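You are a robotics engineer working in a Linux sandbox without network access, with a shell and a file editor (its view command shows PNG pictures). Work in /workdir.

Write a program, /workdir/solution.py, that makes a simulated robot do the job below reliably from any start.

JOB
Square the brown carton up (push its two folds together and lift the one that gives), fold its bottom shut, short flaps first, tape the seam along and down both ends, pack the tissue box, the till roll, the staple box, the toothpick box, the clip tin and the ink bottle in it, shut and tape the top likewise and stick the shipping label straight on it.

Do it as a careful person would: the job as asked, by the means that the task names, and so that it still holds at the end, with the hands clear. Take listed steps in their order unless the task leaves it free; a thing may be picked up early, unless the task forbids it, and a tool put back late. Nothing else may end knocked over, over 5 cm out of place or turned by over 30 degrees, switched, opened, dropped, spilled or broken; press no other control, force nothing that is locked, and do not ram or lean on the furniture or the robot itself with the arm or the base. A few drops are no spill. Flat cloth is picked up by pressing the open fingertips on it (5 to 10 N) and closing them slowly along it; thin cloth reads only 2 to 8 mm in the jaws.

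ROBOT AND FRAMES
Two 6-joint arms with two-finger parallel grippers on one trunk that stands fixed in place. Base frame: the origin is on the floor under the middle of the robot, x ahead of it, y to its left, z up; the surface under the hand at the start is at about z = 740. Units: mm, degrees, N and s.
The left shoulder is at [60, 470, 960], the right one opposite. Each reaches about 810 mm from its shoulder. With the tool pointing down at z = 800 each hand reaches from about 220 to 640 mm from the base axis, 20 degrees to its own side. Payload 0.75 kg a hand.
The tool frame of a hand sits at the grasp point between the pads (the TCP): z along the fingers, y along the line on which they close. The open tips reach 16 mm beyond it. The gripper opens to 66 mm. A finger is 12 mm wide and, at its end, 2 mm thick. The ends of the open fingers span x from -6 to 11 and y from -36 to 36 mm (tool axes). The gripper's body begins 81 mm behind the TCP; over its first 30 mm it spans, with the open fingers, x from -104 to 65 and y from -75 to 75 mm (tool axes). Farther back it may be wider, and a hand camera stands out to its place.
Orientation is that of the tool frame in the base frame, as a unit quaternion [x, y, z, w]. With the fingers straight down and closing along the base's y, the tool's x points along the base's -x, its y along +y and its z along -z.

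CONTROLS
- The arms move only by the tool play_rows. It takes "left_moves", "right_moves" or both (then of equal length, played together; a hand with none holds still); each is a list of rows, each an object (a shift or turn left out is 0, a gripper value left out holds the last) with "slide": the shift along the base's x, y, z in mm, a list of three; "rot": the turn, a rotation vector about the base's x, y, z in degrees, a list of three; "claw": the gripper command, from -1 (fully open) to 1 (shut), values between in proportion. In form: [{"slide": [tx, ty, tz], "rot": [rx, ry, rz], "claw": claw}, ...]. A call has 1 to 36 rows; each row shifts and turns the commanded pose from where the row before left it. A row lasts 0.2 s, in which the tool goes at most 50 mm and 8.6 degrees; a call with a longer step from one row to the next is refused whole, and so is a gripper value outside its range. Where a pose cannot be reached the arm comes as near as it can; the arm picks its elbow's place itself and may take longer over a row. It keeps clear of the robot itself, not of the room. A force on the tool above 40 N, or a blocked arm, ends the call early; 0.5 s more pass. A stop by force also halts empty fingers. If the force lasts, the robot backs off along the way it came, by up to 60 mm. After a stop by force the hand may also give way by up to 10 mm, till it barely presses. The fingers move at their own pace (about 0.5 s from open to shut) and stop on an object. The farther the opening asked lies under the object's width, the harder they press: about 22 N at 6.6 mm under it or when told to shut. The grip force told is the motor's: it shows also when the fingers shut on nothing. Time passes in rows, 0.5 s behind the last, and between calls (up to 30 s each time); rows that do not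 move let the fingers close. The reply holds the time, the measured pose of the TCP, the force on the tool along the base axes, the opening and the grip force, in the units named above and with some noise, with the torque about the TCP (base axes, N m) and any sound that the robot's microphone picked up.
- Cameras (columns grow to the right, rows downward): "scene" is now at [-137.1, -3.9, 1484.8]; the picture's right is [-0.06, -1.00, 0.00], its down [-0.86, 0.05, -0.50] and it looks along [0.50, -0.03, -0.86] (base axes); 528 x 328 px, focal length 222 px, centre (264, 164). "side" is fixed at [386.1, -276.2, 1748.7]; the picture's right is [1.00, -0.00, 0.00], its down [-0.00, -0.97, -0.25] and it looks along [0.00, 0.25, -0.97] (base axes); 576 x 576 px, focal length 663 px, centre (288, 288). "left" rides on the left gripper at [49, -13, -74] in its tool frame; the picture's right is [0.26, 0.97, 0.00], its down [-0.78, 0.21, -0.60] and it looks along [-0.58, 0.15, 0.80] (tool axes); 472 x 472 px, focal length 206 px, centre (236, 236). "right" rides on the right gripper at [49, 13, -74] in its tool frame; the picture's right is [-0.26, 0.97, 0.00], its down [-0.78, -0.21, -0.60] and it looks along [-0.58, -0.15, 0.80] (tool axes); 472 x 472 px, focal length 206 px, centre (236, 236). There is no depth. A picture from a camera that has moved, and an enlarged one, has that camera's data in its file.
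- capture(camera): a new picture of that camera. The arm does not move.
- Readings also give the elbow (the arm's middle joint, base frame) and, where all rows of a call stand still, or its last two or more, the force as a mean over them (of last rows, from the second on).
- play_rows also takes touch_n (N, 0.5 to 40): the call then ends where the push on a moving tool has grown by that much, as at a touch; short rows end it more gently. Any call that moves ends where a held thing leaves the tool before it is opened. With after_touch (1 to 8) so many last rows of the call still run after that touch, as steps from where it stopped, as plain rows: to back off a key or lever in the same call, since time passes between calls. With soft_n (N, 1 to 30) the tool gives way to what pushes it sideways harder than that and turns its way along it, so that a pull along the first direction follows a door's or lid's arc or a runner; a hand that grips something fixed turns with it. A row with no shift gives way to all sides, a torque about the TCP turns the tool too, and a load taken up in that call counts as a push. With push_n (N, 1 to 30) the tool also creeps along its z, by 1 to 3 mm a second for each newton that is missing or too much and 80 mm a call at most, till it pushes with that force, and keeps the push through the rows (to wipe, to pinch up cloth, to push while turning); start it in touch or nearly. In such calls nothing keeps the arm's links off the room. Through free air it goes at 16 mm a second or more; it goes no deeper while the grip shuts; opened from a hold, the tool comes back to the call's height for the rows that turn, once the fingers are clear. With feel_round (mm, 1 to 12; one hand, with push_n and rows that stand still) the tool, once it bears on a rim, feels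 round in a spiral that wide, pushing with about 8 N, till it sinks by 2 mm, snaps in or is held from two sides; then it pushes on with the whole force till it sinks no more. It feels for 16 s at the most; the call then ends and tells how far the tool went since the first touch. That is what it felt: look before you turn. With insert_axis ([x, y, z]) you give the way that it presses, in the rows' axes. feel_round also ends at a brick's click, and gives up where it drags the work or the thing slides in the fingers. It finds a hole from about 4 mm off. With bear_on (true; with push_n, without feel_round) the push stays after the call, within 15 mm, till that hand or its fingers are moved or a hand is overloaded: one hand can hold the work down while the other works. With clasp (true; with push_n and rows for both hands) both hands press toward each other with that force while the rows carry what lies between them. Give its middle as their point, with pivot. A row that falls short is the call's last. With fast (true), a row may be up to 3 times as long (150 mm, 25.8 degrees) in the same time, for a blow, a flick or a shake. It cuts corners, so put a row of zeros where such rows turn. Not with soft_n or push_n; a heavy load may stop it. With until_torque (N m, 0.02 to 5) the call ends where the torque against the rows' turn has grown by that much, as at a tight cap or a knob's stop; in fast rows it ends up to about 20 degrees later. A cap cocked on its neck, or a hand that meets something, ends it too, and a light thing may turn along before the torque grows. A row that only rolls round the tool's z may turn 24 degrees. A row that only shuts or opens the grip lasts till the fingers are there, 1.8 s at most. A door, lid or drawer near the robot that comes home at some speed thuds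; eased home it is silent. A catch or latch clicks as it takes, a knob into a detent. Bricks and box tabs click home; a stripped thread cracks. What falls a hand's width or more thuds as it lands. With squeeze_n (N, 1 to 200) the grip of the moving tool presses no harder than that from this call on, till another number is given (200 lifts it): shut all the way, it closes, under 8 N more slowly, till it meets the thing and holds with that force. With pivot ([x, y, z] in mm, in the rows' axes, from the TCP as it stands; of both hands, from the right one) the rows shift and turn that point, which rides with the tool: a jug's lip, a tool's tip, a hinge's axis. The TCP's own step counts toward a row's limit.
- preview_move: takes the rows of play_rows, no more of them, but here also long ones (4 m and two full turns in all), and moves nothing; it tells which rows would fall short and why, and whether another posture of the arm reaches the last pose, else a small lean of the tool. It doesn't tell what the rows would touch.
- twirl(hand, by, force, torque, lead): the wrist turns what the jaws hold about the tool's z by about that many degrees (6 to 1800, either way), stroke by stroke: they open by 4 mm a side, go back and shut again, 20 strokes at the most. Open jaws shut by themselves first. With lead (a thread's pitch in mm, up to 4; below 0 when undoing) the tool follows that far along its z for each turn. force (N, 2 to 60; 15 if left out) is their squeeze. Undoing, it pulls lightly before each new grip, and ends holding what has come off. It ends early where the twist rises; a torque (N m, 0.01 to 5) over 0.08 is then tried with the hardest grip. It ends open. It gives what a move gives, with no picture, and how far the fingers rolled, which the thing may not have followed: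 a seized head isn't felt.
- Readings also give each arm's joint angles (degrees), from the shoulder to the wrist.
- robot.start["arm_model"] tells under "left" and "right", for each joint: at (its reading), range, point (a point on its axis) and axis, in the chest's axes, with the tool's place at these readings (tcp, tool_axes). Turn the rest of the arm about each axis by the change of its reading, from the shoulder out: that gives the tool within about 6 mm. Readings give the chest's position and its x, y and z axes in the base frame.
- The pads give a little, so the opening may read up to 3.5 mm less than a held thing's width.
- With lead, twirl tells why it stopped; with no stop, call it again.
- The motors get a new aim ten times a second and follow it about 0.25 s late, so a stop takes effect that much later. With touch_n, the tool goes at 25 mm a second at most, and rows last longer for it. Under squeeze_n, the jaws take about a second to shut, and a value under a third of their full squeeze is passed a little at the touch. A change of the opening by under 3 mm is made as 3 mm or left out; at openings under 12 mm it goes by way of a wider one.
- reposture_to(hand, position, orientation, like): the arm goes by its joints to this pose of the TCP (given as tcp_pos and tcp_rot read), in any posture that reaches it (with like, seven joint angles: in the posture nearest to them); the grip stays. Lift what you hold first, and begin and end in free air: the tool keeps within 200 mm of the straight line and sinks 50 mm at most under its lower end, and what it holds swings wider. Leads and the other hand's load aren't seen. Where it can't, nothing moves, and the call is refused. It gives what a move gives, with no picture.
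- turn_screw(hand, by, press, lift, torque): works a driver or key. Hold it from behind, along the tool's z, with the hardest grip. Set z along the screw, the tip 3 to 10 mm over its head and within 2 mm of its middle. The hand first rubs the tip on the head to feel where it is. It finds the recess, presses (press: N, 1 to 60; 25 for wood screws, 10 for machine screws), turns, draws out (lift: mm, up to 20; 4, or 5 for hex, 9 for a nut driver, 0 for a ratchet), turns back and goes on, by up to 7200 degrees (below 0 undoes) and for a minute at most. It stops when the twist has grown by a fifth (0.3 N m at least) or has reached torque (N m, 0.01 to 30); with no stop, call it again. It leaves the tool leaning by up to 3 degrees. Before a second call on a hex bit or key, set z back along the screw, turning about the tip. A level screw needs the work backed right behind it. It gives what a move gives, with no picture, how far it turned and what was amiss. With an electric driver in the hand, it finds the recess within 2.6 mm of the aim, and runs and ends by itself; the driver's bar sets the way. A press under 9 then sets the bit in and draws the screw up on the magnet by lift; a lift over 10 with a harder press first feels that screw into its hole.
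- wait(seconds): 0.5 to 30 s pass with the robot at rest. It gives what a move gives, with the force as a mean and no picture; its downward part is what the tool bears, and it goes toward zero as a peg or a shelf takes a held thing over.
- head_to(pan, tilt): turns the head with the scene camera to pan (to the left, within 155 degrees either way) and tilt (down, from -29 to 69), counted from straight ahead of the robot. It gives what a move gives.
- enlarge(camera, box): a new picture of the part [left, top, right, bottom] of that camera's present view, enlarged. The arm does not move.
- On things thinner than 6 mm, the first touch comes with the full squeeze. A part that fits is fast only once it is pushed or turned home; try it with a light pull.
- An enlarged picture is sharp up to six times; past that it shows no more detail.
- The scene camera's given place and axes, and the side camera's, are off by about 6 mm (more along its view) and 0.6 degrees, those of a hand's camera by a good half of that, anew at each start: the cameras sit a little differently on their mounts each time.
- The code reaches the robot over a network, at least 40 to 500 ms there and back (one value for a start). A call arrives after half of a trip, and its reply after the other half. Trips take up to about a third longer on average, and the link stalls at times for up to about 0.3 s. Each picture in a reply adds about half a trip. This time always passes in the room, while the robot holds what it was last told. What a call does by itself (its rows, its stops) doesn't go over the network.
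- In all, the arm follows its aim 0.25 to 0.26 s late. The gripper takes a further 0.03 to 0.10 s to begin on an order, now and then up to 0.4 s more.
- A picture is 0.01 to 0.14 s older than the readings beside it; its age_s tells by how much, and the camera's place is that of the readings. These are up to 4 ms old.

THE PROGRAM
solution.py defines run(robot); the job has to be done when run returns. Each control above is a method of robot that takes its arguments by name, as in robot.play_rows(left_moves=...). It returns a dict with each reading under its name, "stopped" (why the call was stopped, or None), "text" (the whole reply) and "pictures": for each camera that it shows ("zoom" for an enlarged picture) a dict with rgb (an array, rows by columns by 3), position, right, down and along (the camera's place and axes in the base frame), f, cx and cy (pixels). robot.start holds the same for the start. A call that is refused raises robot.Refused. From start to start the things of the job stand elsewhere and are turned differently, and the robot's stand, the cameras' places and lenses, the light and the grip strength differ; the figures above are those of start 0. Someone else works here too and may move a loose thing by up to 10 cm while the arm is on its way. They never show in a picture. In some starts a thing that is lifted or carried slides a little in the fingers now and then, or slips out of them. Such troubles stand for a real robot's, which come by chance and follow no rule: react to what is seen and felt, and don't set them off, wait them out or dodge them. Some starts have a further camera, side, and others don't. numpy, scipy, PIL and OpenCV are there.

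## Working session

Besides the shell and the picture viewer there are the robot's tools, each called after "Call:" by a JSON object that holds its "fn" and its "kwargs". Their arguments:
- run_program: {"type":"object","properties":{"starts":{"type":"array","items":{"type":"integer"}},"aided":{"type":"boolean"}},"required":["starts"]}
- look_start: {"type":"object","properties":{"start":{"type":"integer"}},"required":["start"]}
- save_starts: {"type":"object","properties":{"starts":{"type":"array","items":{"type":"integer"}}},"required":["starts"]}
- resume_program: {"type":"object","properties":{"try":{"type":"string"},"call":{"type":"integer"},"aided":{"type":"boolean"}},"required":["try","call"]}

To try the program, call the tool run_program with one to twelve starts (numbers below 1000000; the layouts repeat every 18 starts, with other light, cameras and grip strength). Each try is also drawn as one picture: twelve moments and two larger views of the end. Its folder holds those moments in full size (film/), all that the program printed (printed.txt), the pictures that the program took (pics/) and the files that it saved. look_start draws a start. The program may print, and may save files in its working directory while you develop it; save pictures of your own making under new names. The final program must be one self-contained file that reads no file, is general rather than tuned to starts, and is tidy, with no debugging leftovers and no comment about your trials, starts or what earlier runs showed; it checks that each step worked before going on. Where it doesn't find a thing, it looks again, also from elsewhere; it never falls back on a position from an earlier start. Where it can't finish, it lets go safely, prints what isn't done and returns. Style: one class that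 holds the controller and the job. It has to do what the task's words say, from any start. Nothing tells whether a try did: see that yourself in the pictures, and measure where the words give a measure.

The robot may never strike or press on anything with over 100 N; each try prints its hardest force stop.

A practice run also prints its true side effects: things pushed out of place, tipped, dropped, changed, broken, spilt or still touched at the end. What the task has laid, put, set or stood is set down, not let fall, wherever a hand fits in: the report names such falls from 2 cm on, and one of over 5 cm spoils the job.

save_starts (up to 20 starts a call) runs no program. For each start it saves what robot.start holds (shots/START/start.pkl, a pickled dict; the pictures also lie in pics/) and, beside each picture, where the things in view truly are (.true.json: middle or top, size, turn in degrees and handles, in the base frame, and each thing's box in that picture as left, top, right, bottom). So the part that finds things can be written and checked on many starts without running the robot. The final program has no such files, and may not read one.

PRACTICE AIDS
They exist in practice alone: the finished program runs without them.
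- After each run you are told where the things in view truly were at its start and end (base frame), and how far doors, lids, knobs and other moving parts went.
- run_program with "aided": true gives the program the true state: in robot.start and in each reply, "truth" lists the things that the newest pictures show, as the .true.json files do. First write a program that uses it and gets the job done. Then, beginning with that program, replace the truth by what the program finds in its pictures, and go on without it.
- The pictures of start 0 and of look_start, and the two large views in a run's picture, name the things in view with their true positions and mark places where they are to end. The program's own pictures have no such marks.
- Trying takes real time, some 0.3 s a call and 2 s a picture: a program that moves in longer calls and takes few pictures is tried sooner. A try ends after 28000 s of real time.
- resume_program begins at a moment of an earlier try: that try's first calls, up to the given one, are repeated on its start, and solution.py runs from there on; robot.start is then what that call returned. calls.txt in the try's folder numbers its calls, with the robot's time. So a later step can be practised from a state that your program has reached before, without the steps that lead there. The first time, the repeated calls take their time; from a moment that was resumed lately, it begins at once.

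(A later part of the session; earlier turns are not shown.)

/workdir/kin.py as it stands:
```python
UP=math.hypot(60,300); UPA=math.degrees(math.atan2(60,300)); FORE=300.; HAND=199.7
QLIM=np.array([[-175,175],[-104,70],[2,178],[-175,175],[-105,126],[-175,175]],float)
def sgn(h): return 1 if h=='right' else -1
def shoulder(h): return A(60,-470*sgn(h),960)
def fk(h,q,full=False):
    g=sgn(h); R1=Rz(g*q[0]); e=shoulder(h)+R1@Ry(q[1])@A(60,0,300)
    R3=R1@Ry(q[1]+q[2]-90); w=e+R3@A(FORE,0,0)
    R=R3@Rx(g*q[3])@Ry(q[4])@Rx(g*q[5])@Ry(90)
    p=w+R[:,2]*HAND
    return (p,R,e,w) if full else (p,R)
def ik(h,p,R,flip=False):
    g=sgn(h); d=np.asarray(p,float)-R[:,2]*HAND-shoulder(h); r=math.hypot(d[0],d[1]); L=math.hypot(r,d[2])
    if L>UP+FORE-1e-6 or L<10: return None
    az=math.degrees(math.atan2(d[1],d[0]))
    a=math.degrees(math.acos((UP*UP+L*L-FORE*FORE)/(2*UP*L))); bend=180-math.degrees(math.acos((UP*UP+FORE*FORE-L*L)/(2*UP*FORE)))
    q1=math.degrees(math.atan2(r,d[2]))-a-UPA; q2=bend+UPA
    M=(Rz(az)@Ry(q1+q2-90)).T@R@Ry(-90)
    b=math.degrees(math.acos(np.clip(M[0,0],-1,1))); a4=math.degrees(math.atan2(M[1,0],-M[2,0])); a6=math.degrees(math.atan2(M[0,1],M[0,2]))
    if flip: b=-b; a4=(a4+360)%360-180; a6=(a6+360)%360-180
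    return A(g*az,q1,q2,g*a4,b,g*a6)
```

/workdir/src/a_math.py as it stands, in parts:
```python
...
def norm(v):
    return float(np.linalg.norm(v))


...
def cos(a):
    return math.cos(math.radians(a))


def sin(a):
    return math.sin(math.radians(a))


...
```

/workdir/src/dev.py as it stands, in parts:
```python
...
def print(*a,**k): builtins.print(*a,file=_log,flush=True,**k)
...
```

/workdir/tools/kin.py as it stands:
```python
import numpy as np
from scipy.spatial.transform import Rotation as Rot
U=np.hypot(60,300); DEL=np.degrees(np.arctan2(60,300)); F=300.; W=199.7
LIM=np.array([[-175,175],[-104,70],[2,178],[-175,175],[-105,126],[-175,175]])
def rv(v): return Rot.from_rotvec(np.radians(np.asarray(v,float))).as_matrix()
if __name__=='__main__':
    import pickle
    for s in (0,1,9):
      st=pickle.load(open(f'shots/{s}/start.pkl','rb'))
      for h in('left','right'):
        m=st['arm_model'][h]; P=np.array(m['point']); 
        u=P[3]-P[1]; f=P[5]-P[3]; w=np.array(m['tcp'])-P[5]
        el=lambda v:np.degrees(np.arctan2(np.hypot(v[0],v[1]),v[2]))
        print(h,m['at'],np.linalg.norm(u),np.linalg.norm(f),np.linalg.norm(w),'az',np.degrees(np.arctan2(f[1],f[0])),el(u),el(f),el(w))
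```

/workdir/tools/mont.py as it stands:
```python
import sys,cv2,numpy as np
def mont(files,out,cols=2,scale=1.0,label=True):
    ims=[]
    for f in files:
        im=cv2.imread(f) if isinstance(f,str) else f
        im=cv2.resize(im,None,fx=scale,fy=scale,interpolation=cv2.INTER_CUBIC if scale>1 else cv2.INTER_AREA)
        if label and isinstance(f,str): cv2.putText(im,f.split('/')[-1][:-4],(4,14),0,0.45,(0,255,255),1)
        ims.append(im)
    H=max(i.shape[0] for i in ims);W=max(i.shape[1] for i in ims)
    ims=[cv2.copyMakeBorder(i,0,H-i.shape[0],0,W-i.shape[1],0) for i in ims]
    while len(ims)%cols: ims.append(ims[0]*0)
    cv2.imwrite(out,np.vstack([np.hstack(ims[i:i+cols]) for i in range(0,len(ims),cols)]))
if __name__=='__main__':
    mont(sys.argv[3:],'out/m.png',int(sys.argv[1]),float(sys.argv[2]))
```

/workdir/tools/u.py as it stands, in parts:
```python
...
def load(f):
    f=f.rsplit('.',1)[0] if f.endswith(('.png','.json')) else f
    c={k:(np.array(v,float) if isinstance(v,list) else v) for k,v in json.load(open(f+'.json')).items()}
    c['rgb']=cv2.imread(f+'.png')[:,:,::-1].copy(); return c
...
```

View /workdir/out/m.png

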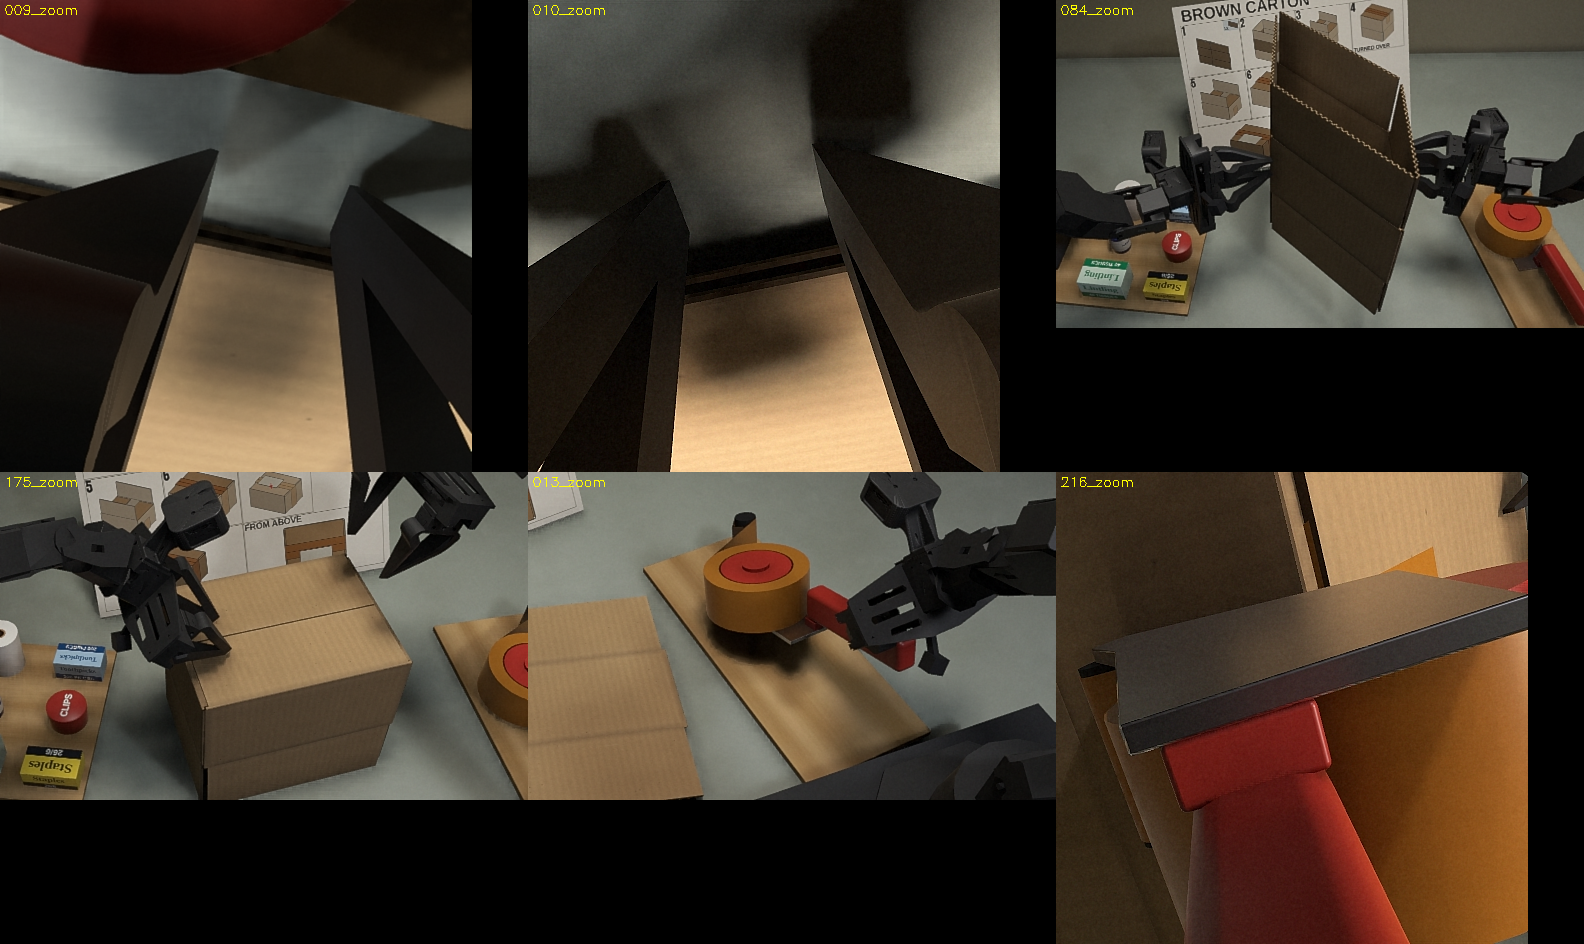

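```bash
cd /workdir && cat tools/top.py; python3 - <<'E'
import json,glob,numpy as np
for s in range(18):
    T={}
    for f in glob.glob(f'shots/{s}/pics/*.true.json'):
        for x in json.load(open(f))['things']: T[x['name']]=x
    c=T['brown carton']; a=np.radians(c['yaw']); u=np.array([np.cos(a),np.sin(a)]); v=np.array([-u[1],u[0]]); O=np.array(c['centre'][:2])
    loc=lambda n:(np.array([u,v])@(np.array(T[n]['centre'][:2])-O)).round().astype(int).tolist()+[int((T[n]['yaw']-c['yaw'])%360)] if n in T else None
    P=O-130*u; yL=P[1]+(385-P[0])*v[1]/v[0]
    print(s,O,c['yaw'],'yL',int(yL),'Lfold',int(np.linalg.norm(O-105*u-[60,470])),'board',loc('goods board'),'feeder',loc('label feeder'),[n for n in T if 'carton' not in n and n not in('tissue box','till roll','staple box','toothpick box','clip tin','ink bottle','shipping label','goods board','label feeder')])
E
python3 tools/top.py
```

```text
import sys; sys.path.insert(0,'tools')
from u import *
from mont import mont
ims=[]
for s in range(18):
    st=pickle.load(open(f'shots/{s}/start.pkl','rb'))
    th={}
    for c in st['pictures']:
        for t in json.load(open(f'shots/{s}/pics/000_{c}.true.json'))['things']: th[t['name']]=t
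    k=.42
    im=rect(st['pictures']['scene'],A(0,0,742),A(0,-1,0),A(1,0,0),(-520,680),(120,880),k,0)
    px=lambda p:(int((-p[1]+520)*k),int((880-p[0])*k))
    for y in (470,-470):
        for r in (600,750): cv2.circle(im,px((60,y)),int(r*k),(255,255,0),1)
    for x in (300,400,500,600): cv2.circle(im,px((x,0)),2,(0,0,255),-1)
    ci=th['brown carton inside']; C=Rz(ci['yaw']); O=A(*ci['top'])+C@A(0,45,0)
    cv2.polylines(im,[np.array([px(O+C@A(a,b,0)) for a,b in((-105,-130),(265,-130),(265,130),(-105,130))])],True,(0,255,0))
    cv2.putText(im,str(s),(5,20),0,.7,(0,255,255),2); ims.append(im)
    g=th.get('red tape gun',{}); l=th['shipping label']; ib=th['ink bottle']
    print(s,'carton',O[:2].round(),ci['yaw'],'gun',g.get('centre'),g.get('yaw'),g.get('handles'),'ink',ib['centre'][:2],'label',l['centre'][:2],l['yaw'])
mont(ims,'out/m.png',3)
0 [420. -77.] -102.0 yL 63 Lfold 585 board [-311, -27, 90] feeder [-417, -28, 90] []
0 carton [420. -77.] -102.0 gun None None None ink [451.0, 199.0] label [474.0, 312.0] -12.0
1 carton [485. -79.] -111.0 gun None None None ink [418.0, 180.0] label [533.0, 184.0] -88.0
2 carton [ 441. -155.] -102.0 gun None None None ink [405.0, 116.0] label [520.0, 118.0] -89.0
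3 carton [462. -31.] -90.0 gun None None None ink [444.0, 223.0] label [559.0, 213.0] -95.0
4 carton [518. -66.] -78.0 gun None None None ink [474.0, 201.0] label [462.0, 315.0] 6.0
5 carton [ 490. -182.] -91.0 gun None None None ink [479.0, 121.0] label [365.0, 117.0] 92.0
6 carton [ 452. -121.] -82.0 gun None None None ink [430.0, 150.0] label [545.0, 155.0] -88.0
7 carton [ 503. -135.] -98.0 gun None None None ink [493.0, 166.0] label [536.0, 272.0] -22.0
8 carton [ 492. -126.] -94.0 gun None None None ink [495.0, 167.0] label [601.0, 123.0] -113.0
9 carton [449. -75.] -72.0 gun None None None ink [546.0, 234.0] label [432.0, 219.0] 98.0
10 carton [ 480. -128.] -101.0 gun None None None ink [463.0, 159.0] label [577.0, 173.0] -83.0
11 carton [ 516. -139.] -98.0 gun None None None ink [551.0, 169.0] label [444.0, 128.0] 111.0
12 carton [ 506. -128.] -83.0 gun None None None ink [427.0, 114.0] label [542.0, 127.0] -83.0
13 carton [ 510. -205.] -99.0 gun None None None ink [593.0, 139.0] label [545.0, 35.0] 155.0
14 carton [451. -81.] -97.0 gun None None None ink [442.0, 218.0] label [539.0, 280.0] -57.0
15 carton [455. -93.] -97.0 gun None None None ink [442.0, 248.0] label [545.0, 197.0] -116.0
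16 carton [ 538. -184.] -109.0 gun None None None ink [473.0, 186.0] label [443.0, 75.0] 165.0
17 carton [ 493. -114.] -88.0 gun None None None ink [427.0, 151.0] label [541.0, 156.0] -87.0Traceback (most recent call last):
  File "<stdin>", line 6, in <module>
KeyError: 'brown carton'
```

View /workdir/out/m.png

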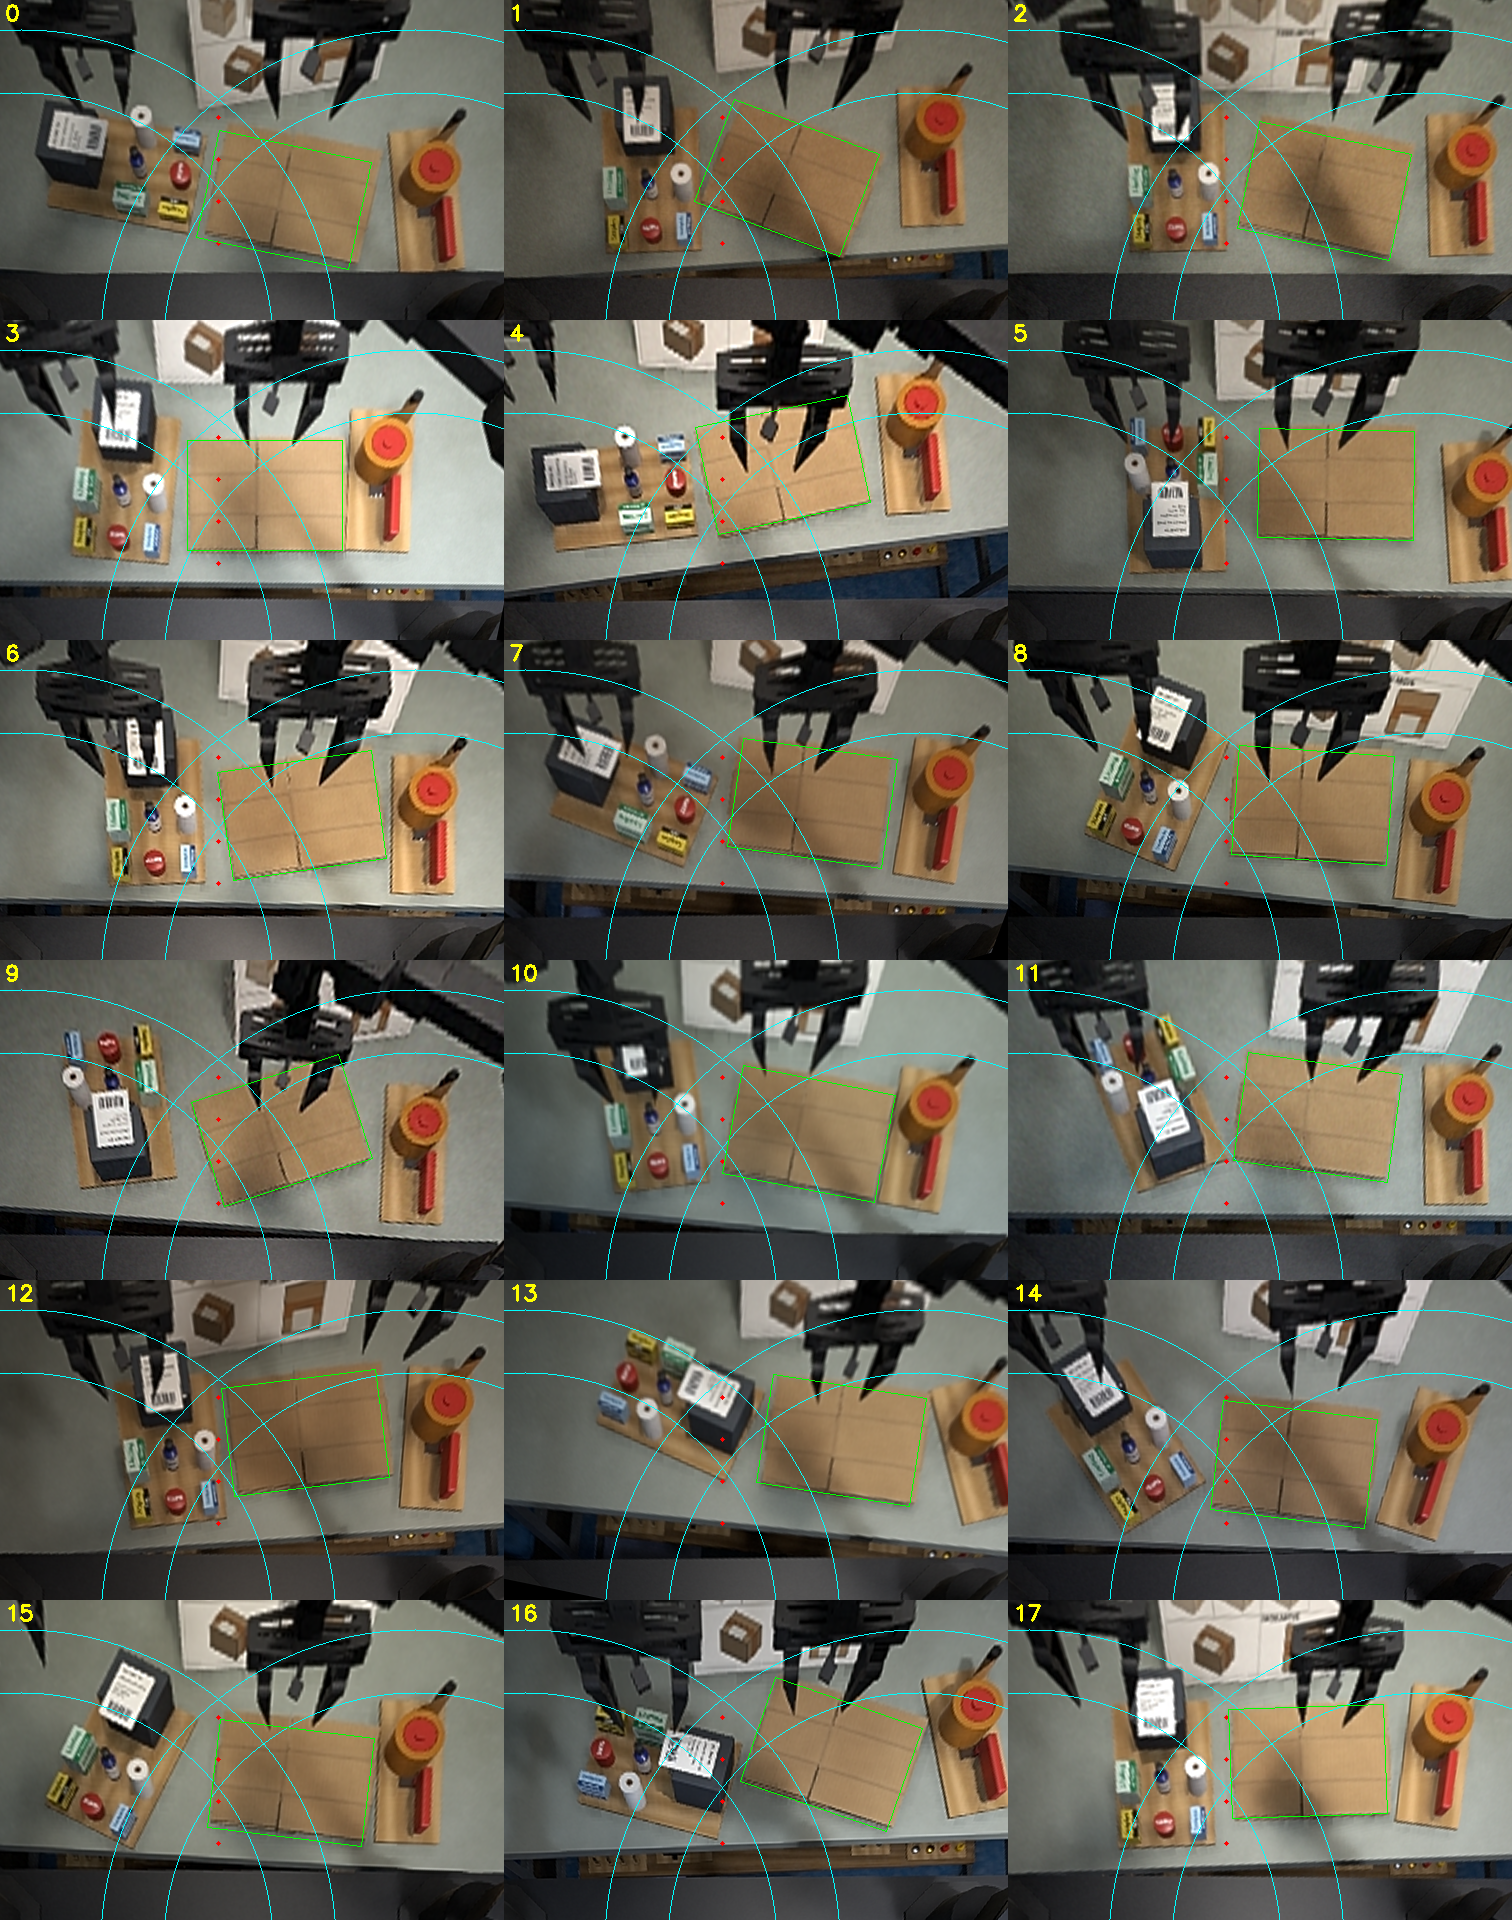

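```bash
cd /workdir && grep -l clasp runs/*/solution.py; grep -l reposture runs/*/solution.py; for r in 015 016 017 018; do echo "=== $r"; awk '/^def run\(robot\)/{c++} c==1' runs/${r}_start0/solution.py | grep -v '^_run=run' | cut -c1-200 | grep -E "RL=|RR=|for |push"; grep -E "Lw=|STOP" runs/${r}_start0/log.txt | sed -E 's/.*(tilt=[0-9]+ ).*(Lw=[0-9]+).*/\1\2/' | tr '\n' ';' | cut -c1-500; echo; done; python3 -c "
import pickle; s=pickle.load(open('shots/0/start.pkl','rb')); print(s.keys()); print(s['text'][:600])"
```

```text
runs/013_start0/solution.py
=== 015
    RL=axes(-Z+.25*u,v); RR=axes(-Z+.05*u,-v)
    pt=A(-6,0,16); b.point={h:pt for h in HANDS}
    for F in (6,9,12,15,18):
        b.push={'left':u*F-Z*3,'right':-u*F}
        b.follow({h:[b.goal[h]] for h in HANDS},hold=1)
tilt=0 Lw=2;tilt=1 Lw=2;tilt=1 Lw=2;tilt=2 Lw=2;tilt=2 Lw=2;tilt=3 Lw=2;tilt=3 Lw=2;tilt=4 Lw=2;   STOP stopped in row 2 (left hand): the arm was blocked (hand on something outside); the commanded pose is now the measured one;tilt=0 Lw=2;tilt=0 Lw=2;tilt=0 Lw=2;

=== 016
    RL=axes(-Z+.25*u,v); RR=axes(-Z-.35*u,-v)
    pt=A(-6,0,16); b.point={h:pt for h in HANDS}
    for a,F in ((16,9),(24,5),(35,3),(45,2),(55,1)):
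        b.push={'left':u*F-Z*3,'right':-u*F}
    b.push={h:np.zeros(3) for h in HANDS}
    for a in (65,75,85,90):
    for k in range(4):
tilt=0 Lw=17;tilt=3 Lw=17;tilt=2 Lw=32;tilt=1 Lw=42;tilt=1 Lw=52;tilt=1 Lw=52;

=== 017
    for y,op in ((np.cross(al,X),66),(np.cross(al,X),0),(al,0)):

=== 018

dict_keys(['stopped', 'text', 'clock', 'left_tcp_pos', 'left_tcp_rot', 'left_wrist_force', 'left_ft_torque', 'left_opening', 'left_gripper_force', 'left_joint angles', 'left_elbow', 'right_tcp_pos', 'right_tcp_rot', 'right_wrist_force', 'right_ft_torque', 'right_opening', 'right_gripper_force', 'right_joint angles', 'right_elbow', 'chest position', 'chest axes', 'head pan, tilt', 'pictures', 'arm_model'])
clock: 0.0
left_tcp_pos: [368.9, 196.7, 996.0]
left_tcp_rot: [0.001, 1.0, 0.007, -0.009]
left_wrist_force: [-0.4, -0.3, -0.5]
left_ft_torque: [-0.02, -0.01, -0.01]
left_opening: 65.9
left_gripper_force: 0.1
left_joint angles: [41.5, 12.0, 0.0, 86.8, 0.0, 82.6, 41.3]
left_elbow: [149.9, 390.0, 1241.0]
right_tcp_pos: [271.8, -97.0, 1082.7]
right_tcp_rot: [-0.004, 1.0, -0.008, -0.006]
right_wrist_force: [-0.4, -0.1, -0.4]
right_ft_torque: [0.0, -0.01, 0.02]
right_opening: 65.9
right_gripper_force: 0.1
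right_joint angles: [60.4, 15.4, 0.0, 65.2, 0.1, 100.6, 59.8]
right_elbow: [127.9, -351.1, 1233.
```

```bash
cd /workdir && awk '/^def run\(robot\)/{c++} c==1' runs/013_start0/solution.py | cut -c1-220 | head -30; cut -c1-220 runs/013_start0/log.txt | tail -25; ls runs/017_start0/pics runs/018_start0/pics | grep png
```

```text
def run(robot):
    b=Dev(robot,STATE)
    t=b.thing('brown carton'); O=A(*t['centre'][:2],740); C=Rz(t['yaw']); u,v=C[:,0],C[:,1]
    def raw(l,r,**k):
        rep=b.call('play_rows',left_moves=l,right_moves=r,**k)
        print([x for x in rep['text'].split('\n') if ':' not in x[:25] or 'note' in x[:25]][:3])
        print(' L',C.T@(b.pose('left')[0]-O),' R',C.T@(b.pose('right')[0]-O),C.T@b.force('left'),C.T@b.force('right')); b.cs()
    mid=lambda:((b.pose('left')[0]-b.pose('right')[0])/2).tolist()
    for F in (15,22,30):
        raw([{}]*6,[{}]*6,clasp=True,push_n=F,pivot=mid())
    piv=(b.pose('left')[0]-b.pose('right')[0]-Z*16).tolist()
    for k in range(3):
        rows=[{'rot':(-v*0.5).tolist()}]*6
        raw(rows,rows,clasp=True,push_n=30,pivot=piv)
        if b.last['stopped']: break
    b.zoomat('scene',O+u*80,150); b.cs(); b.cap('right'); b.cap('left')
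["left joints allow a turn about the tool's z of: [120.0, -220.0]", "right joints allow a turn about the tool's z of: [230.0, -120.0]"]
 L [-112.7   13.4   19.6]  R [268.4   6.3  19.5] [-20.4 -16.5   8. ] [19.  -8.1 10.8]
       [431.0, -70.0, 742.0] yaw=-103.0 tilt=0  in[387.0, -60.0, 824.0] yaw=-103.0 tilt=None Bt=0 Bw=178 Lb=0 Lt=0 Lw=2 
["left joints allow a turn about the tool's z of: [120.0, -220.0]", "right joints allow a turn about the tool's z of: [220.0, -120.0]"]
 L [-117.3   26.8   19.9]  R [265.3  10.5  19.4] [-28.5 -19.   12. ] [29.4 -9.2 16.4]
       [442.0, -70.0, 743.0] yaw=-105.0 tilt=0  in[398.0, -59.0, 824.0] yaw=-105.0 tilt=None Bt=0 Bw=178 Lb=0 Lt=0 Lw=2 
   STOP stopped in row 4 (right hand): the force on the tool passed its limit at 40 N (the readings are from after the stop); the commanded pose is now the measured one
["left joints allow a turn about the tool's z of: [120.0, -220.0]", "right joints allow a turn about the tool's z of: [220.0, -120.0]", 'stopped in row 4 (right hand): the force on the tool passed its limit at 40 N (the 
 L [-119.4   35.3   20.5]  R [264.1  12.8  18.2] [ 9.  14.8  1.4] [-0.1  1.9  3.9]
       [449.0, -70.0, 743.0] yaw=-106.0 tilt=1  in[406.0, -59.0, 825.0] yaw=-106.0 tilt=None Bt=0 Bw=178 Lb=0 Lt=0 Lw=2 
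['left hand out of reach, approached as far as the arm can: row 5 (row 5: joint 2 at its end (1 is at the shoulder); short by 0.0 mm and 0.0 degrees)', "left joints allow a turn about the tool's z of: [120.0, -220.0]", "
 L [-127.5   51.5   26.6]  R [256.9  17.8  31. ] [-25.  -23.5   4.6] [17.2 -5.9  2.3]
       [463.0, -67.0, 749.0] yaw=-108.0 tilt=2  in[423.0, -54.0, 833.0] yaw=-108.0 tilt=None Bb=0 Bt=0 Bw=178 Lb=0 Lt=0 Lw=2 
['left hand out of reach, approached as far as the arm can: row 1 (row 1: joint 2 at its end (1 is at the shoulder); short by 0.0 mm and 0.0 degrees)', "left joints allow a turn about the tool's z of: [120.0, -220.0]", "
 L [-130.    53.6   26.1]  R [253.8  19.4  35.5] [-17.8 -11.8   3.8] [16.9 -3.4  4.5]
       [466.0, -66.0, 750.0] yaw=-108.0 tilt=2  in[427.0, -51.0, 834.0] yaw=-108.0 tilt=None Bb=0 Bt=0 Bw=178 Lb=0 Lt=0 Lw=2 
['left hand out of reach, approached as far as the arm can: row 1 (row 1: joint 2 at its end (1 is at the shoulder); short by 0.0 mm and 0.0 degrees)', "left joints allow a turn about the tool's z of: [120.0, -220.0]", "
 L [-132.3   55.9   26.7]  R [251.1  19.1  37.3] [-15.2  -2.5   5.3] [20.8 -5.6  1.7]
       [468.0, -64.0, 751.0] yaw=-108.0 tilt=2  in[429.0, -49.0, 834.0] yaw=-108.0 tilt=None Bb=0 Bt=0 Bw=178 Lb=0 Lt=0 Lw=2 
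       [468.0, -64.0, 751.0] yaw=-108.0 tilt=2  in[429.0, -49.0, 834.0] yaw=-108.0 tilt=None Bt=0 Bw=178 Lb=0 Lt=0 Lw=2 Rb=-0 
000_left.png
000_right.png
000_scene.png
000_side.png
008_side.png
009_zoom.png
011_zoom.png
017_zoom.png
018_zoom.png
022_zoom.png
023_zoom.png
000_left.png
000_right.png
000_scene.png
000_side.png
002_scene.png
008_right.png
017_scene.png
018_zoom.png
019_right.png
```

```bash
cd /workdir && awk '/^def run\(robot\)/{c++} c==1' runs/008_start3/solution.py | cut -c1-220 | head -30; cat tools/cal2.py; python3 tools/cal1.py runs/008_start3 | cut -c1-170; python3 tools/cal2.py runs/008_start3 runs/008_start0
```

```text
def run(robot):
    b=Base(robot); b.reply=robot.start
    rng=np.random.default_rng(1); data=[]
    t=thing(b,'brown carton inside'); C=Rz(t['yaw']); O=A(*t['top'][:2],740)+C@A(0,45,0)
    print(O,t['yaw'])
    M=O+C@A(80,0,0)
    b.path({'left':[(A(320,450,1050),DOWN)],'right':[(A(330,-450,1050),DOWN)]},v=40)
    b.call('head_to',pan=-10,tilt=50); sc=b.cap('scene'); data.append(('scene',None,sc))
    data.append(('scene',None,b.zoomat('scene',M,45,sc)))
    for h in ('right','left'):
        g=sgn(h); n=0; qp=np.delete(b.last[h+'_joint angles'],2)
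        while n<16:
            Cam=M+A(rng.uniform(-200,30),-g*rng.uniform(-50,300),rng.uniform(230,380))
            p,R=lookat(h,Cam,M,Rz(rng.uniform(-180,180))[:,0])
            R=R@Ry(-12); p=Cam-R@A(49,13*g,-74)
            q=ik(h,p,R)
            if q is None or (q<QLIM[:,0]+15).any() or (q>QLIM[:,1]-15).any() or q[4]<20 or abs(q[3])>80 or p[2]<900 or abs(q[5]-qp[5])>120: continue
            b.path({h:[fk(h,qp+(q-qp)*k/6) for k in range(1,7)]},v=45,w=8,hold=1); qp=q; n+=1
            b.show('',[h]); data.append((h,b.last[h+'_joint angles'],b.cap(h),b.meas(h),b.cmd[h],b.last[h+'_wrist_force'],b.last[h+'_ft_torque']))
        q=ik(h,A(330,-450*g,1050),DOWN); b.path({h:[fk(h,qp+(q-qp)*k/6) for k in range(1,7)]},v=45,w=8)
    import pickle; pickle.dump((O,t['yaw'],data),open('cal.pkl','wb'))
import sys; sys.path.insert(0,'tools')
from cal1 import *
for run in sys.argv[1:]:
  D=pickle.load(open(run+'/fit.pkl','rb'))
  for h in('right','left'):
    d=[x for x in D if x[0]==h and x[6]<.25 and np.linalg.norm(x[4]-x[2])<25]
    cam=A(49,13*sgn(h),-74)
    def res(x,mode):
        o=[]
        for _,q,p,R,pt,Rt,*r in d:
            q=ik(h,p,R)
            _,_,e,w=fk(h,q,True); sh=shoulder(h); az=unit(np.r_[(w-sh)[:2],0])
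            dq=x[:6].copy()
            if 's' in mode: dq[1]+=x[12]*(((e-sh)@az)*1+((w-sh)@az)*1.2+((p-sh)@az)*.8)/1000; dq[2]+=x[13]*(((w-e)@az)*1.2+((p-e)@az)*.8)/600; dq[4]+=x[14]*((p-w)@az)/200
            pp,RR=fk(h,q+dq)
            if 'w' in mode: pp=pp+x[15:18]
            c=pp+RR@(cam+x[6:9]); RR=RR@rv(x[9:12])
            o+=[*(c-(pt+Rt@cam)),*(logR(RR@Rt.T)*4)]
        return np.r_[o,x[:6]*.03,x[6:9]*.15,x[9:12]*1.5,x[12:]*.1]
    for mode in('','s','sw'):
        r=least_squares(res,np.zeros(18),args=(mode,),loss='soft_l1'); e=res(r.x,mode)[:len(d)*6].reshape(-1,6)
        print(run[-6:],h,mode.ljust(2),len(d),'dq',r.x[:6],'cam',r.x[6:12],r.x[12:],'rms mm',e[:,:3].std(0),'deg',(e[:,3:].std(0)/4).round(2).tolist())
scene [15.1 -3.1 10.6 -0.4  1.1  0.5] 0.15 194
scene [13.6 -6.8 -1.  -0.   0.6  0.5] 0.15 136
r [ 11   1 113  27  62 -89] dtcp [-0.6 -4.4 -0.2] drot [ 0.2  2.5 -1.5] tool [-1.6 -0.1  2.4] dq [-1.   0.6 -0.8  0.2  2.2  1.5] 0.11 125
r [ 45  46  39  -9 108 -53] dtcp [ 1.7 -5.5  4.3] drot [-0.6 -0.1 -2.8] tool [-0.8  0.3  2.8] dq [-0.6  0.1 -0.9  0.1  1.6  2.1] 0.15 107
r [ 29 -32 139  -3  38 -98] dtcp [ 2.1 -6.4 -2.8] drot [ 0.7  2.  -1.6] tool [-1.4 -0.6  2.2] dq [-2.5  0.6 -0.4  3.   1.1 -2.3] 0.08 139
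r [ 22  11  88  15  83 -60] dtcp [ 0.9 -5.   0.6] drot [-0.5  1.8 -2.1] tool [-1.2  0.5  2.5] dq [-0.7  0.6 -0.9  0.2  1.8  1.8] 0.08 140
r [ 64  -3 117 -37  61 -34] dtcp [ 3.9 -7.4  2.5] drot [ 0.6  0.1 -2.1] tool [-0.5  0.4  2.1] dq [-1.2 -0.7  0.2  0.5  0.4  0.6] 0.07 120
r [21 37 59 32 99  2] dtcp [ 2.6 -3.6  2.1] drot [-1.4  2.  -1.8] tool [-0.   1.   2.8] dq [-0.5  0.9 -2.   0.1  1.9  3. ] 0.15 119
r [ 16  -9 112  28  74 -32] dtcp [ 0.5 -4.1 -0.5] drot [-0.1  2.2 -1.6] tool [-0.8  0.9  2.4] dq [-1.   0.6 -0.4  0.4  1.4  1.3] 0.07 133
r [ 40 -17 136 -18  32 -63] dtcp [ 1.5 -7.1 -1.9] drot [ 0.5  1.4 -1.9] tool [-1.1  0.   2.1] dq [-1.7 -0.1  0.2  2.3  0.4 -1.1] 0.1 154
r [ -3   8 106  62  74  61] dtcp [ 1.2 -1.4 -0.6] drot [ 0.2  2.9 -0.6] tool [ 1.1 -0.   2.8] dq [-0.2  0.9 -1.2 -0.8  1.3  3.1] 0.11 121
r [51 31 58  2 92 49] dtcp [ 4.4 -2.9  3.8] drot [-0.9  0.4 -2.5] tool [0.9 0.4 2.5] dq [-0.5  0.9 -2.2 -0.3  2.2  2.1] 0.07 159
r [26 36 69 33 78 43] dtcp [ 0.7 -1.9  2.5] drot [-1.2  1.5 -1.8] tool [0.7 0.1 2.6] dq [-0.1  0.1 -0.9 -0.6  1.3  3. ] 0.1 121
r [ -9  24 115  77  78  30] dtcp [1.  0.9 1.2] drot [0.6 2.9 0.1] tool [0.9 0.5 2.8] dq [ 0.1  0.4 -0.8 -0.5  0.8  3.4] 0.05 86
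r [ 39  37  51  -5 100 -74] dtcp [ 1.3 -5.8  3.1] drot [-0.7  0.4 -2.8] tool [-1.   0.2  2.8] dq [-0.6  0.2 -1.   0.1  1.7  2.2] 0.11 116
r [ 12  14  80  21  96 -61] dtcp [ 1.1 -4.5  0.5] drot [-0.6  2.1 -2. ] tool [-1.3  0.5  2.6] dq [-0.7  0.9 -1.2  0.2  1.8  2.3] 0.06 130
r [  54   15   86  -30   67 -115] dtcp [-1.  -5.7  0.9] drot [ 0.1 -0.6 -2.6] tool [-1.2  0.4  2.4] dq [ 0.1 -0.5  0.8 -1.   0.8  3. ] 0.11 108
r [  55   48   29  -30  107 -116] dtcp [ 1.7 -2.8  3.2] drot [-0.2 -0.5 -3. ] tool [-1.3 -0.3  2.8] dq [-0.3  2.6 -5.4 -0.8  3.7  0.8] 0.06 98
l [54 21 82 13 57 14] dtcp [29.3 -0.5 31.5] drot [-4.3  9.9  5.2] tool [ 7.3  3.4 -8.9] dq [ -6.    3.5 -10.3   9.8   9.7   0.8] 0.12 147
l [ 53  18  82 -12  59 -83] dtcp [-100.   -30.1  -90.4] drot [ -2.1 -19.8   7. ] tool [-13.3  16.1  -3.3] dq [ 21.9   2.2  22.9 -43.9 -11.8  59.9] 0.41 74
l [  68   37   80  -57   40 -104] dtcp [ 0.8 12.7 -8.5] drot [-4.2  5.4  4.7] tool [-0.8 -3.3 -7.5] dq [-1.5 -1.4  2.4  4.6 -1.8  3.6] 0.11 90
l [ 44  24  68   8  78 -58] dtcp [-35.  -74.7  -1.4] drot [10.1 -3.3  5.1] tool [-2.3 10.8 -4. ] dq [ 12.2  14.6 -25.2 -11.3  15.7  17.5] 0.35 109
l [36 29 79 46 65 -3] dtcp [-65.3 -14.  -78.4] drot [ -4.9 -22.4   4.9] tool [ -3.2 -19.9  11.9] dq [ 11.8  -8.   33.   31.8 -41.9 -42.3] 0.33 59
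l [ 40  20  96  41  50 -21] dtcp [ 5.8 -0.5  3.1] drot [-4.1  1.   6.6] tool [ 1.7 -5.2 -5.6] dq [-0.7 -1.6  3.7  6.1 -5.4 -0.2] 0.15 152
l [56 31 75 14 46 56] dtcp [10.6  4.6  7. ] drot [-4.3  4.5  5.4] tool [ 3.3  1.5 -7.4] dq [-2.3 -0.9  1.5  5.9 -1.6  1.4] 0.08 114
l [ 36  17  84  32  72 -22] dtcp [ -28.5 -110.4   45.1] drot [17.2 -5.2  5.3] tool [-16.6   7.3  -4.8] dq [ 18.3  20.  -45.9 -21.7  23.9  33.7] 0.34 98
l [52 38 63 19 48 94] dtcp [11.1  7.6  7.2] drot [-4.5  4.7  5.1] tool [ 1.5  3.4 -7.4] dq [-2.4 -1.2  2.1  6.3 -1.8  1.1] 0.11 101
l [41 45 60 43 57 65] dtcp [13.   7.9  9.7] drot [-4.3  3.6  5.6] tool [ 4.4  2.5 -6.2] dq [-2.2 -1.5  3.2  6.3 -2.4  0. ] 0.1 99
l [ 58  24  89 -14  45 -41] dtcp [-0.9  0.2  0.7] drot [-4.6  3.8  5.5] tool [ 1.4 -2.8 -7.5] dq [-1.3 -0.9  1.1  4.8 -1.8  3. ] 0.11 115
l [ 68  30  93 -72  35 -80] dtcp [  0.5  14.  -11.1] drot [-3.8  5.2  4.9] tool [ 0.7 -3.  -7.5] dq [-1.2 -0.9  2.1  3.6 -1.4  4.5] 0.11 90
l [  49   25   77   -5   50 -120] dtcp [ 83.6 -57.7 -11.1] drot [10.4 21.8  9.2] tool [ 16.9 -16.1 -11. ] dq None 1.28 41
l [ 45  34  55  16  84 -27] dtcp [-81.3 -21.1 -77.5] drot [ -3.3 -19.4   5.5] tool [-17.9  -9.8   0.3] dq [ 15.3 -13.5  39.1 -19.8 -42.5  21.2] 0.25 68
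l [ 54   7 108   0  39 -35] dtcp [ 0.9 -1.1  2.7] drot [-4.7  3.3  5.9] tool [ 0.9 -2.8 -7.7] dq [-1.2 -0.8  1.1  4.5 -2.1  3.2] 0.09 114
l [28 15 85 48 75 11] dtcp [10.5  1.8 11.6] drot [-4.6  2.8  5.2] tool [ 5.6 -1.9 -4.6] dq [-2.  -0.9  1.6  5.5 -2.   1.2] 0.08 112
start3 right    16 dq [-0.3  0.7 -0.8 -0.3  1.2  2.4] cam [ 2.5  0.6 -2.1 -0.2 -0.4  0. ] [0. 0. 0. 0. 0. 0.] rms mm [2.2 1.9 2.3] deg [0.1, 0.38, 0.17]
start3 right s  16 dq [-0.3  2.  -0.9 -0.3  1.1  2.3] cam [ 2.3  0.6 -3.  -0.1 -0.4  0. ] [-1.1  0.1 -0.8  0.   0.   0. ] rms mm [2.  2.5 1. ] deg [0.18, 0.33, 0.16]
start3 right sw 16 dq [ 0.5 -0.1  0.9 -0.4  0.9  2.9] cam [ 1.5  0.3 -2.6 -0.4 -0.4  0. ] [-0.2 -0.6 -0.1  7.3 -3.2 -1.8] rms mm [1.6 1.  0.8] deg [0.13, 0.25, 0.1]
start3 left    9 dq [-1.8 -1.9  2.3  5.4 -1.9  1.9] cam [-5.8  1.   3.7 -0.   0.   0. ] [0. 0. 0. 0. 0. 0.] rms mm [2.8 1.2 3. ] deg [0.06, 0.71, 0.22]
start3 left s  9 dq [-1.8 -1.8  2.4  5.4 -2.1  1.9] cam [-5.9  1.1  3.9 -0.   0.1  0. ] [-0.1 -0.1  0.6  0.   0.   0. ] rms mm [2.9 1.3 2.9] deg [0.06, 0.71, 0.21]
start3 left sw 9 dq [-2.2 -1.   1.2  5.5 -1.3  1.6] cam [-4.6  0.3 -0.3 -0.2 -0.1  0. ] [-0.2 -0.  -0.2 -4.  -1.3 -4.5] rms mm [2.8 0.5 2.8] deg [0.04, 0.67, 0.09]
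start0 right    16 dq [-0.9  0.3 -0.1  0.9  1.   2.5] cam [ 0.8  0.9  3.7  0.4 -0.2 -0. ] [0. 0. 0. 0. 0. 0.] rms mm [3.6 1.5 1.8] deg [0.22, 0.6, 0.18]
start0 right s  16 dq [-1.   1.4  0.9  1.   1.   2.4] cam [ 0.4  1.1  3.6  0.5 -0.2 -0. ] [-1.2 -1.2 -0.7  0.   0.   0. ] rms mm [3.4 2.  1.1] deg [0.32, 0.52, 0.17]
start0 right sw 16 dq [-0.  -0.   1.   0.9  1.   3.3] cam [-0.4  0.9  3.4  0.2 -0.2 -0. ] [-0.4 -0.9 -0.   4.9 -5.3 -2.8] rms mm [2.4 1.5 1. ] deg [0.26, 0.37, 0.13]
start0 left    16 dq [-0.4  0.7 -0.9  0.2  1.4 -2.9] cam [ 2.  -4.4 -3.8 -0.2  0.1  0. ] [0. 0. 0. 0. 0. 0.] rms mm [0.9 1.  1.3] deg [0.14, 0.16, 0.17]
start0 left s  16 dq [-0.4  1.4 -0.7  0.2  1.6 -2.9] cam [ 1.9 -4.4 -3.9 -0.2  0.1  0. ] [-0.6 -0.3 -0.4  0.   0.   0. ] rms mm [1.  1.  1.1] deg [0.16, 0.18, 0.18]
start0 left sw 16 dq [-0.2 -0.  -0.1  0.1  1.2 -2.8] cam [ 2.1 -4.4 -5.  -0.1  0.1  0. ] [-0.2  0.4 -0.2  3.9 -3.6 -1.3] rms mm [0.9 0.9 1. ] deg [0.14, 0.16, 0.09]
```

```bash
cd /workdir && python3 tools/mont.py 6 0.55 $(ls runs/008_start3/pics/*.png | grep -v 000_ | head -18)
```

```text
ls: cannot access 'runs/008_start3/pics/*.png': No such file or directory
Traceback (most recent call last):
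  File "/workdir/tools/mont.py", line 14, in <module>
    mont(sys.argv[3:],'out/m.png',int(sys.argv[1]),float(sys.argv[2]))
    ~~~~^^^^^^^^^^^^^^^^^^^^^^^^^^^^^^^^^^^^^^^^^^^^^^^^^^^^^^^^^^^^^^
  File "/workdir/tools/mont.py", line 9, in mont
    H=max(i.shape[0] for i in ims);W=max(i.shape[1] for i in ims)
ValueError: max() iterable argument is empty
```

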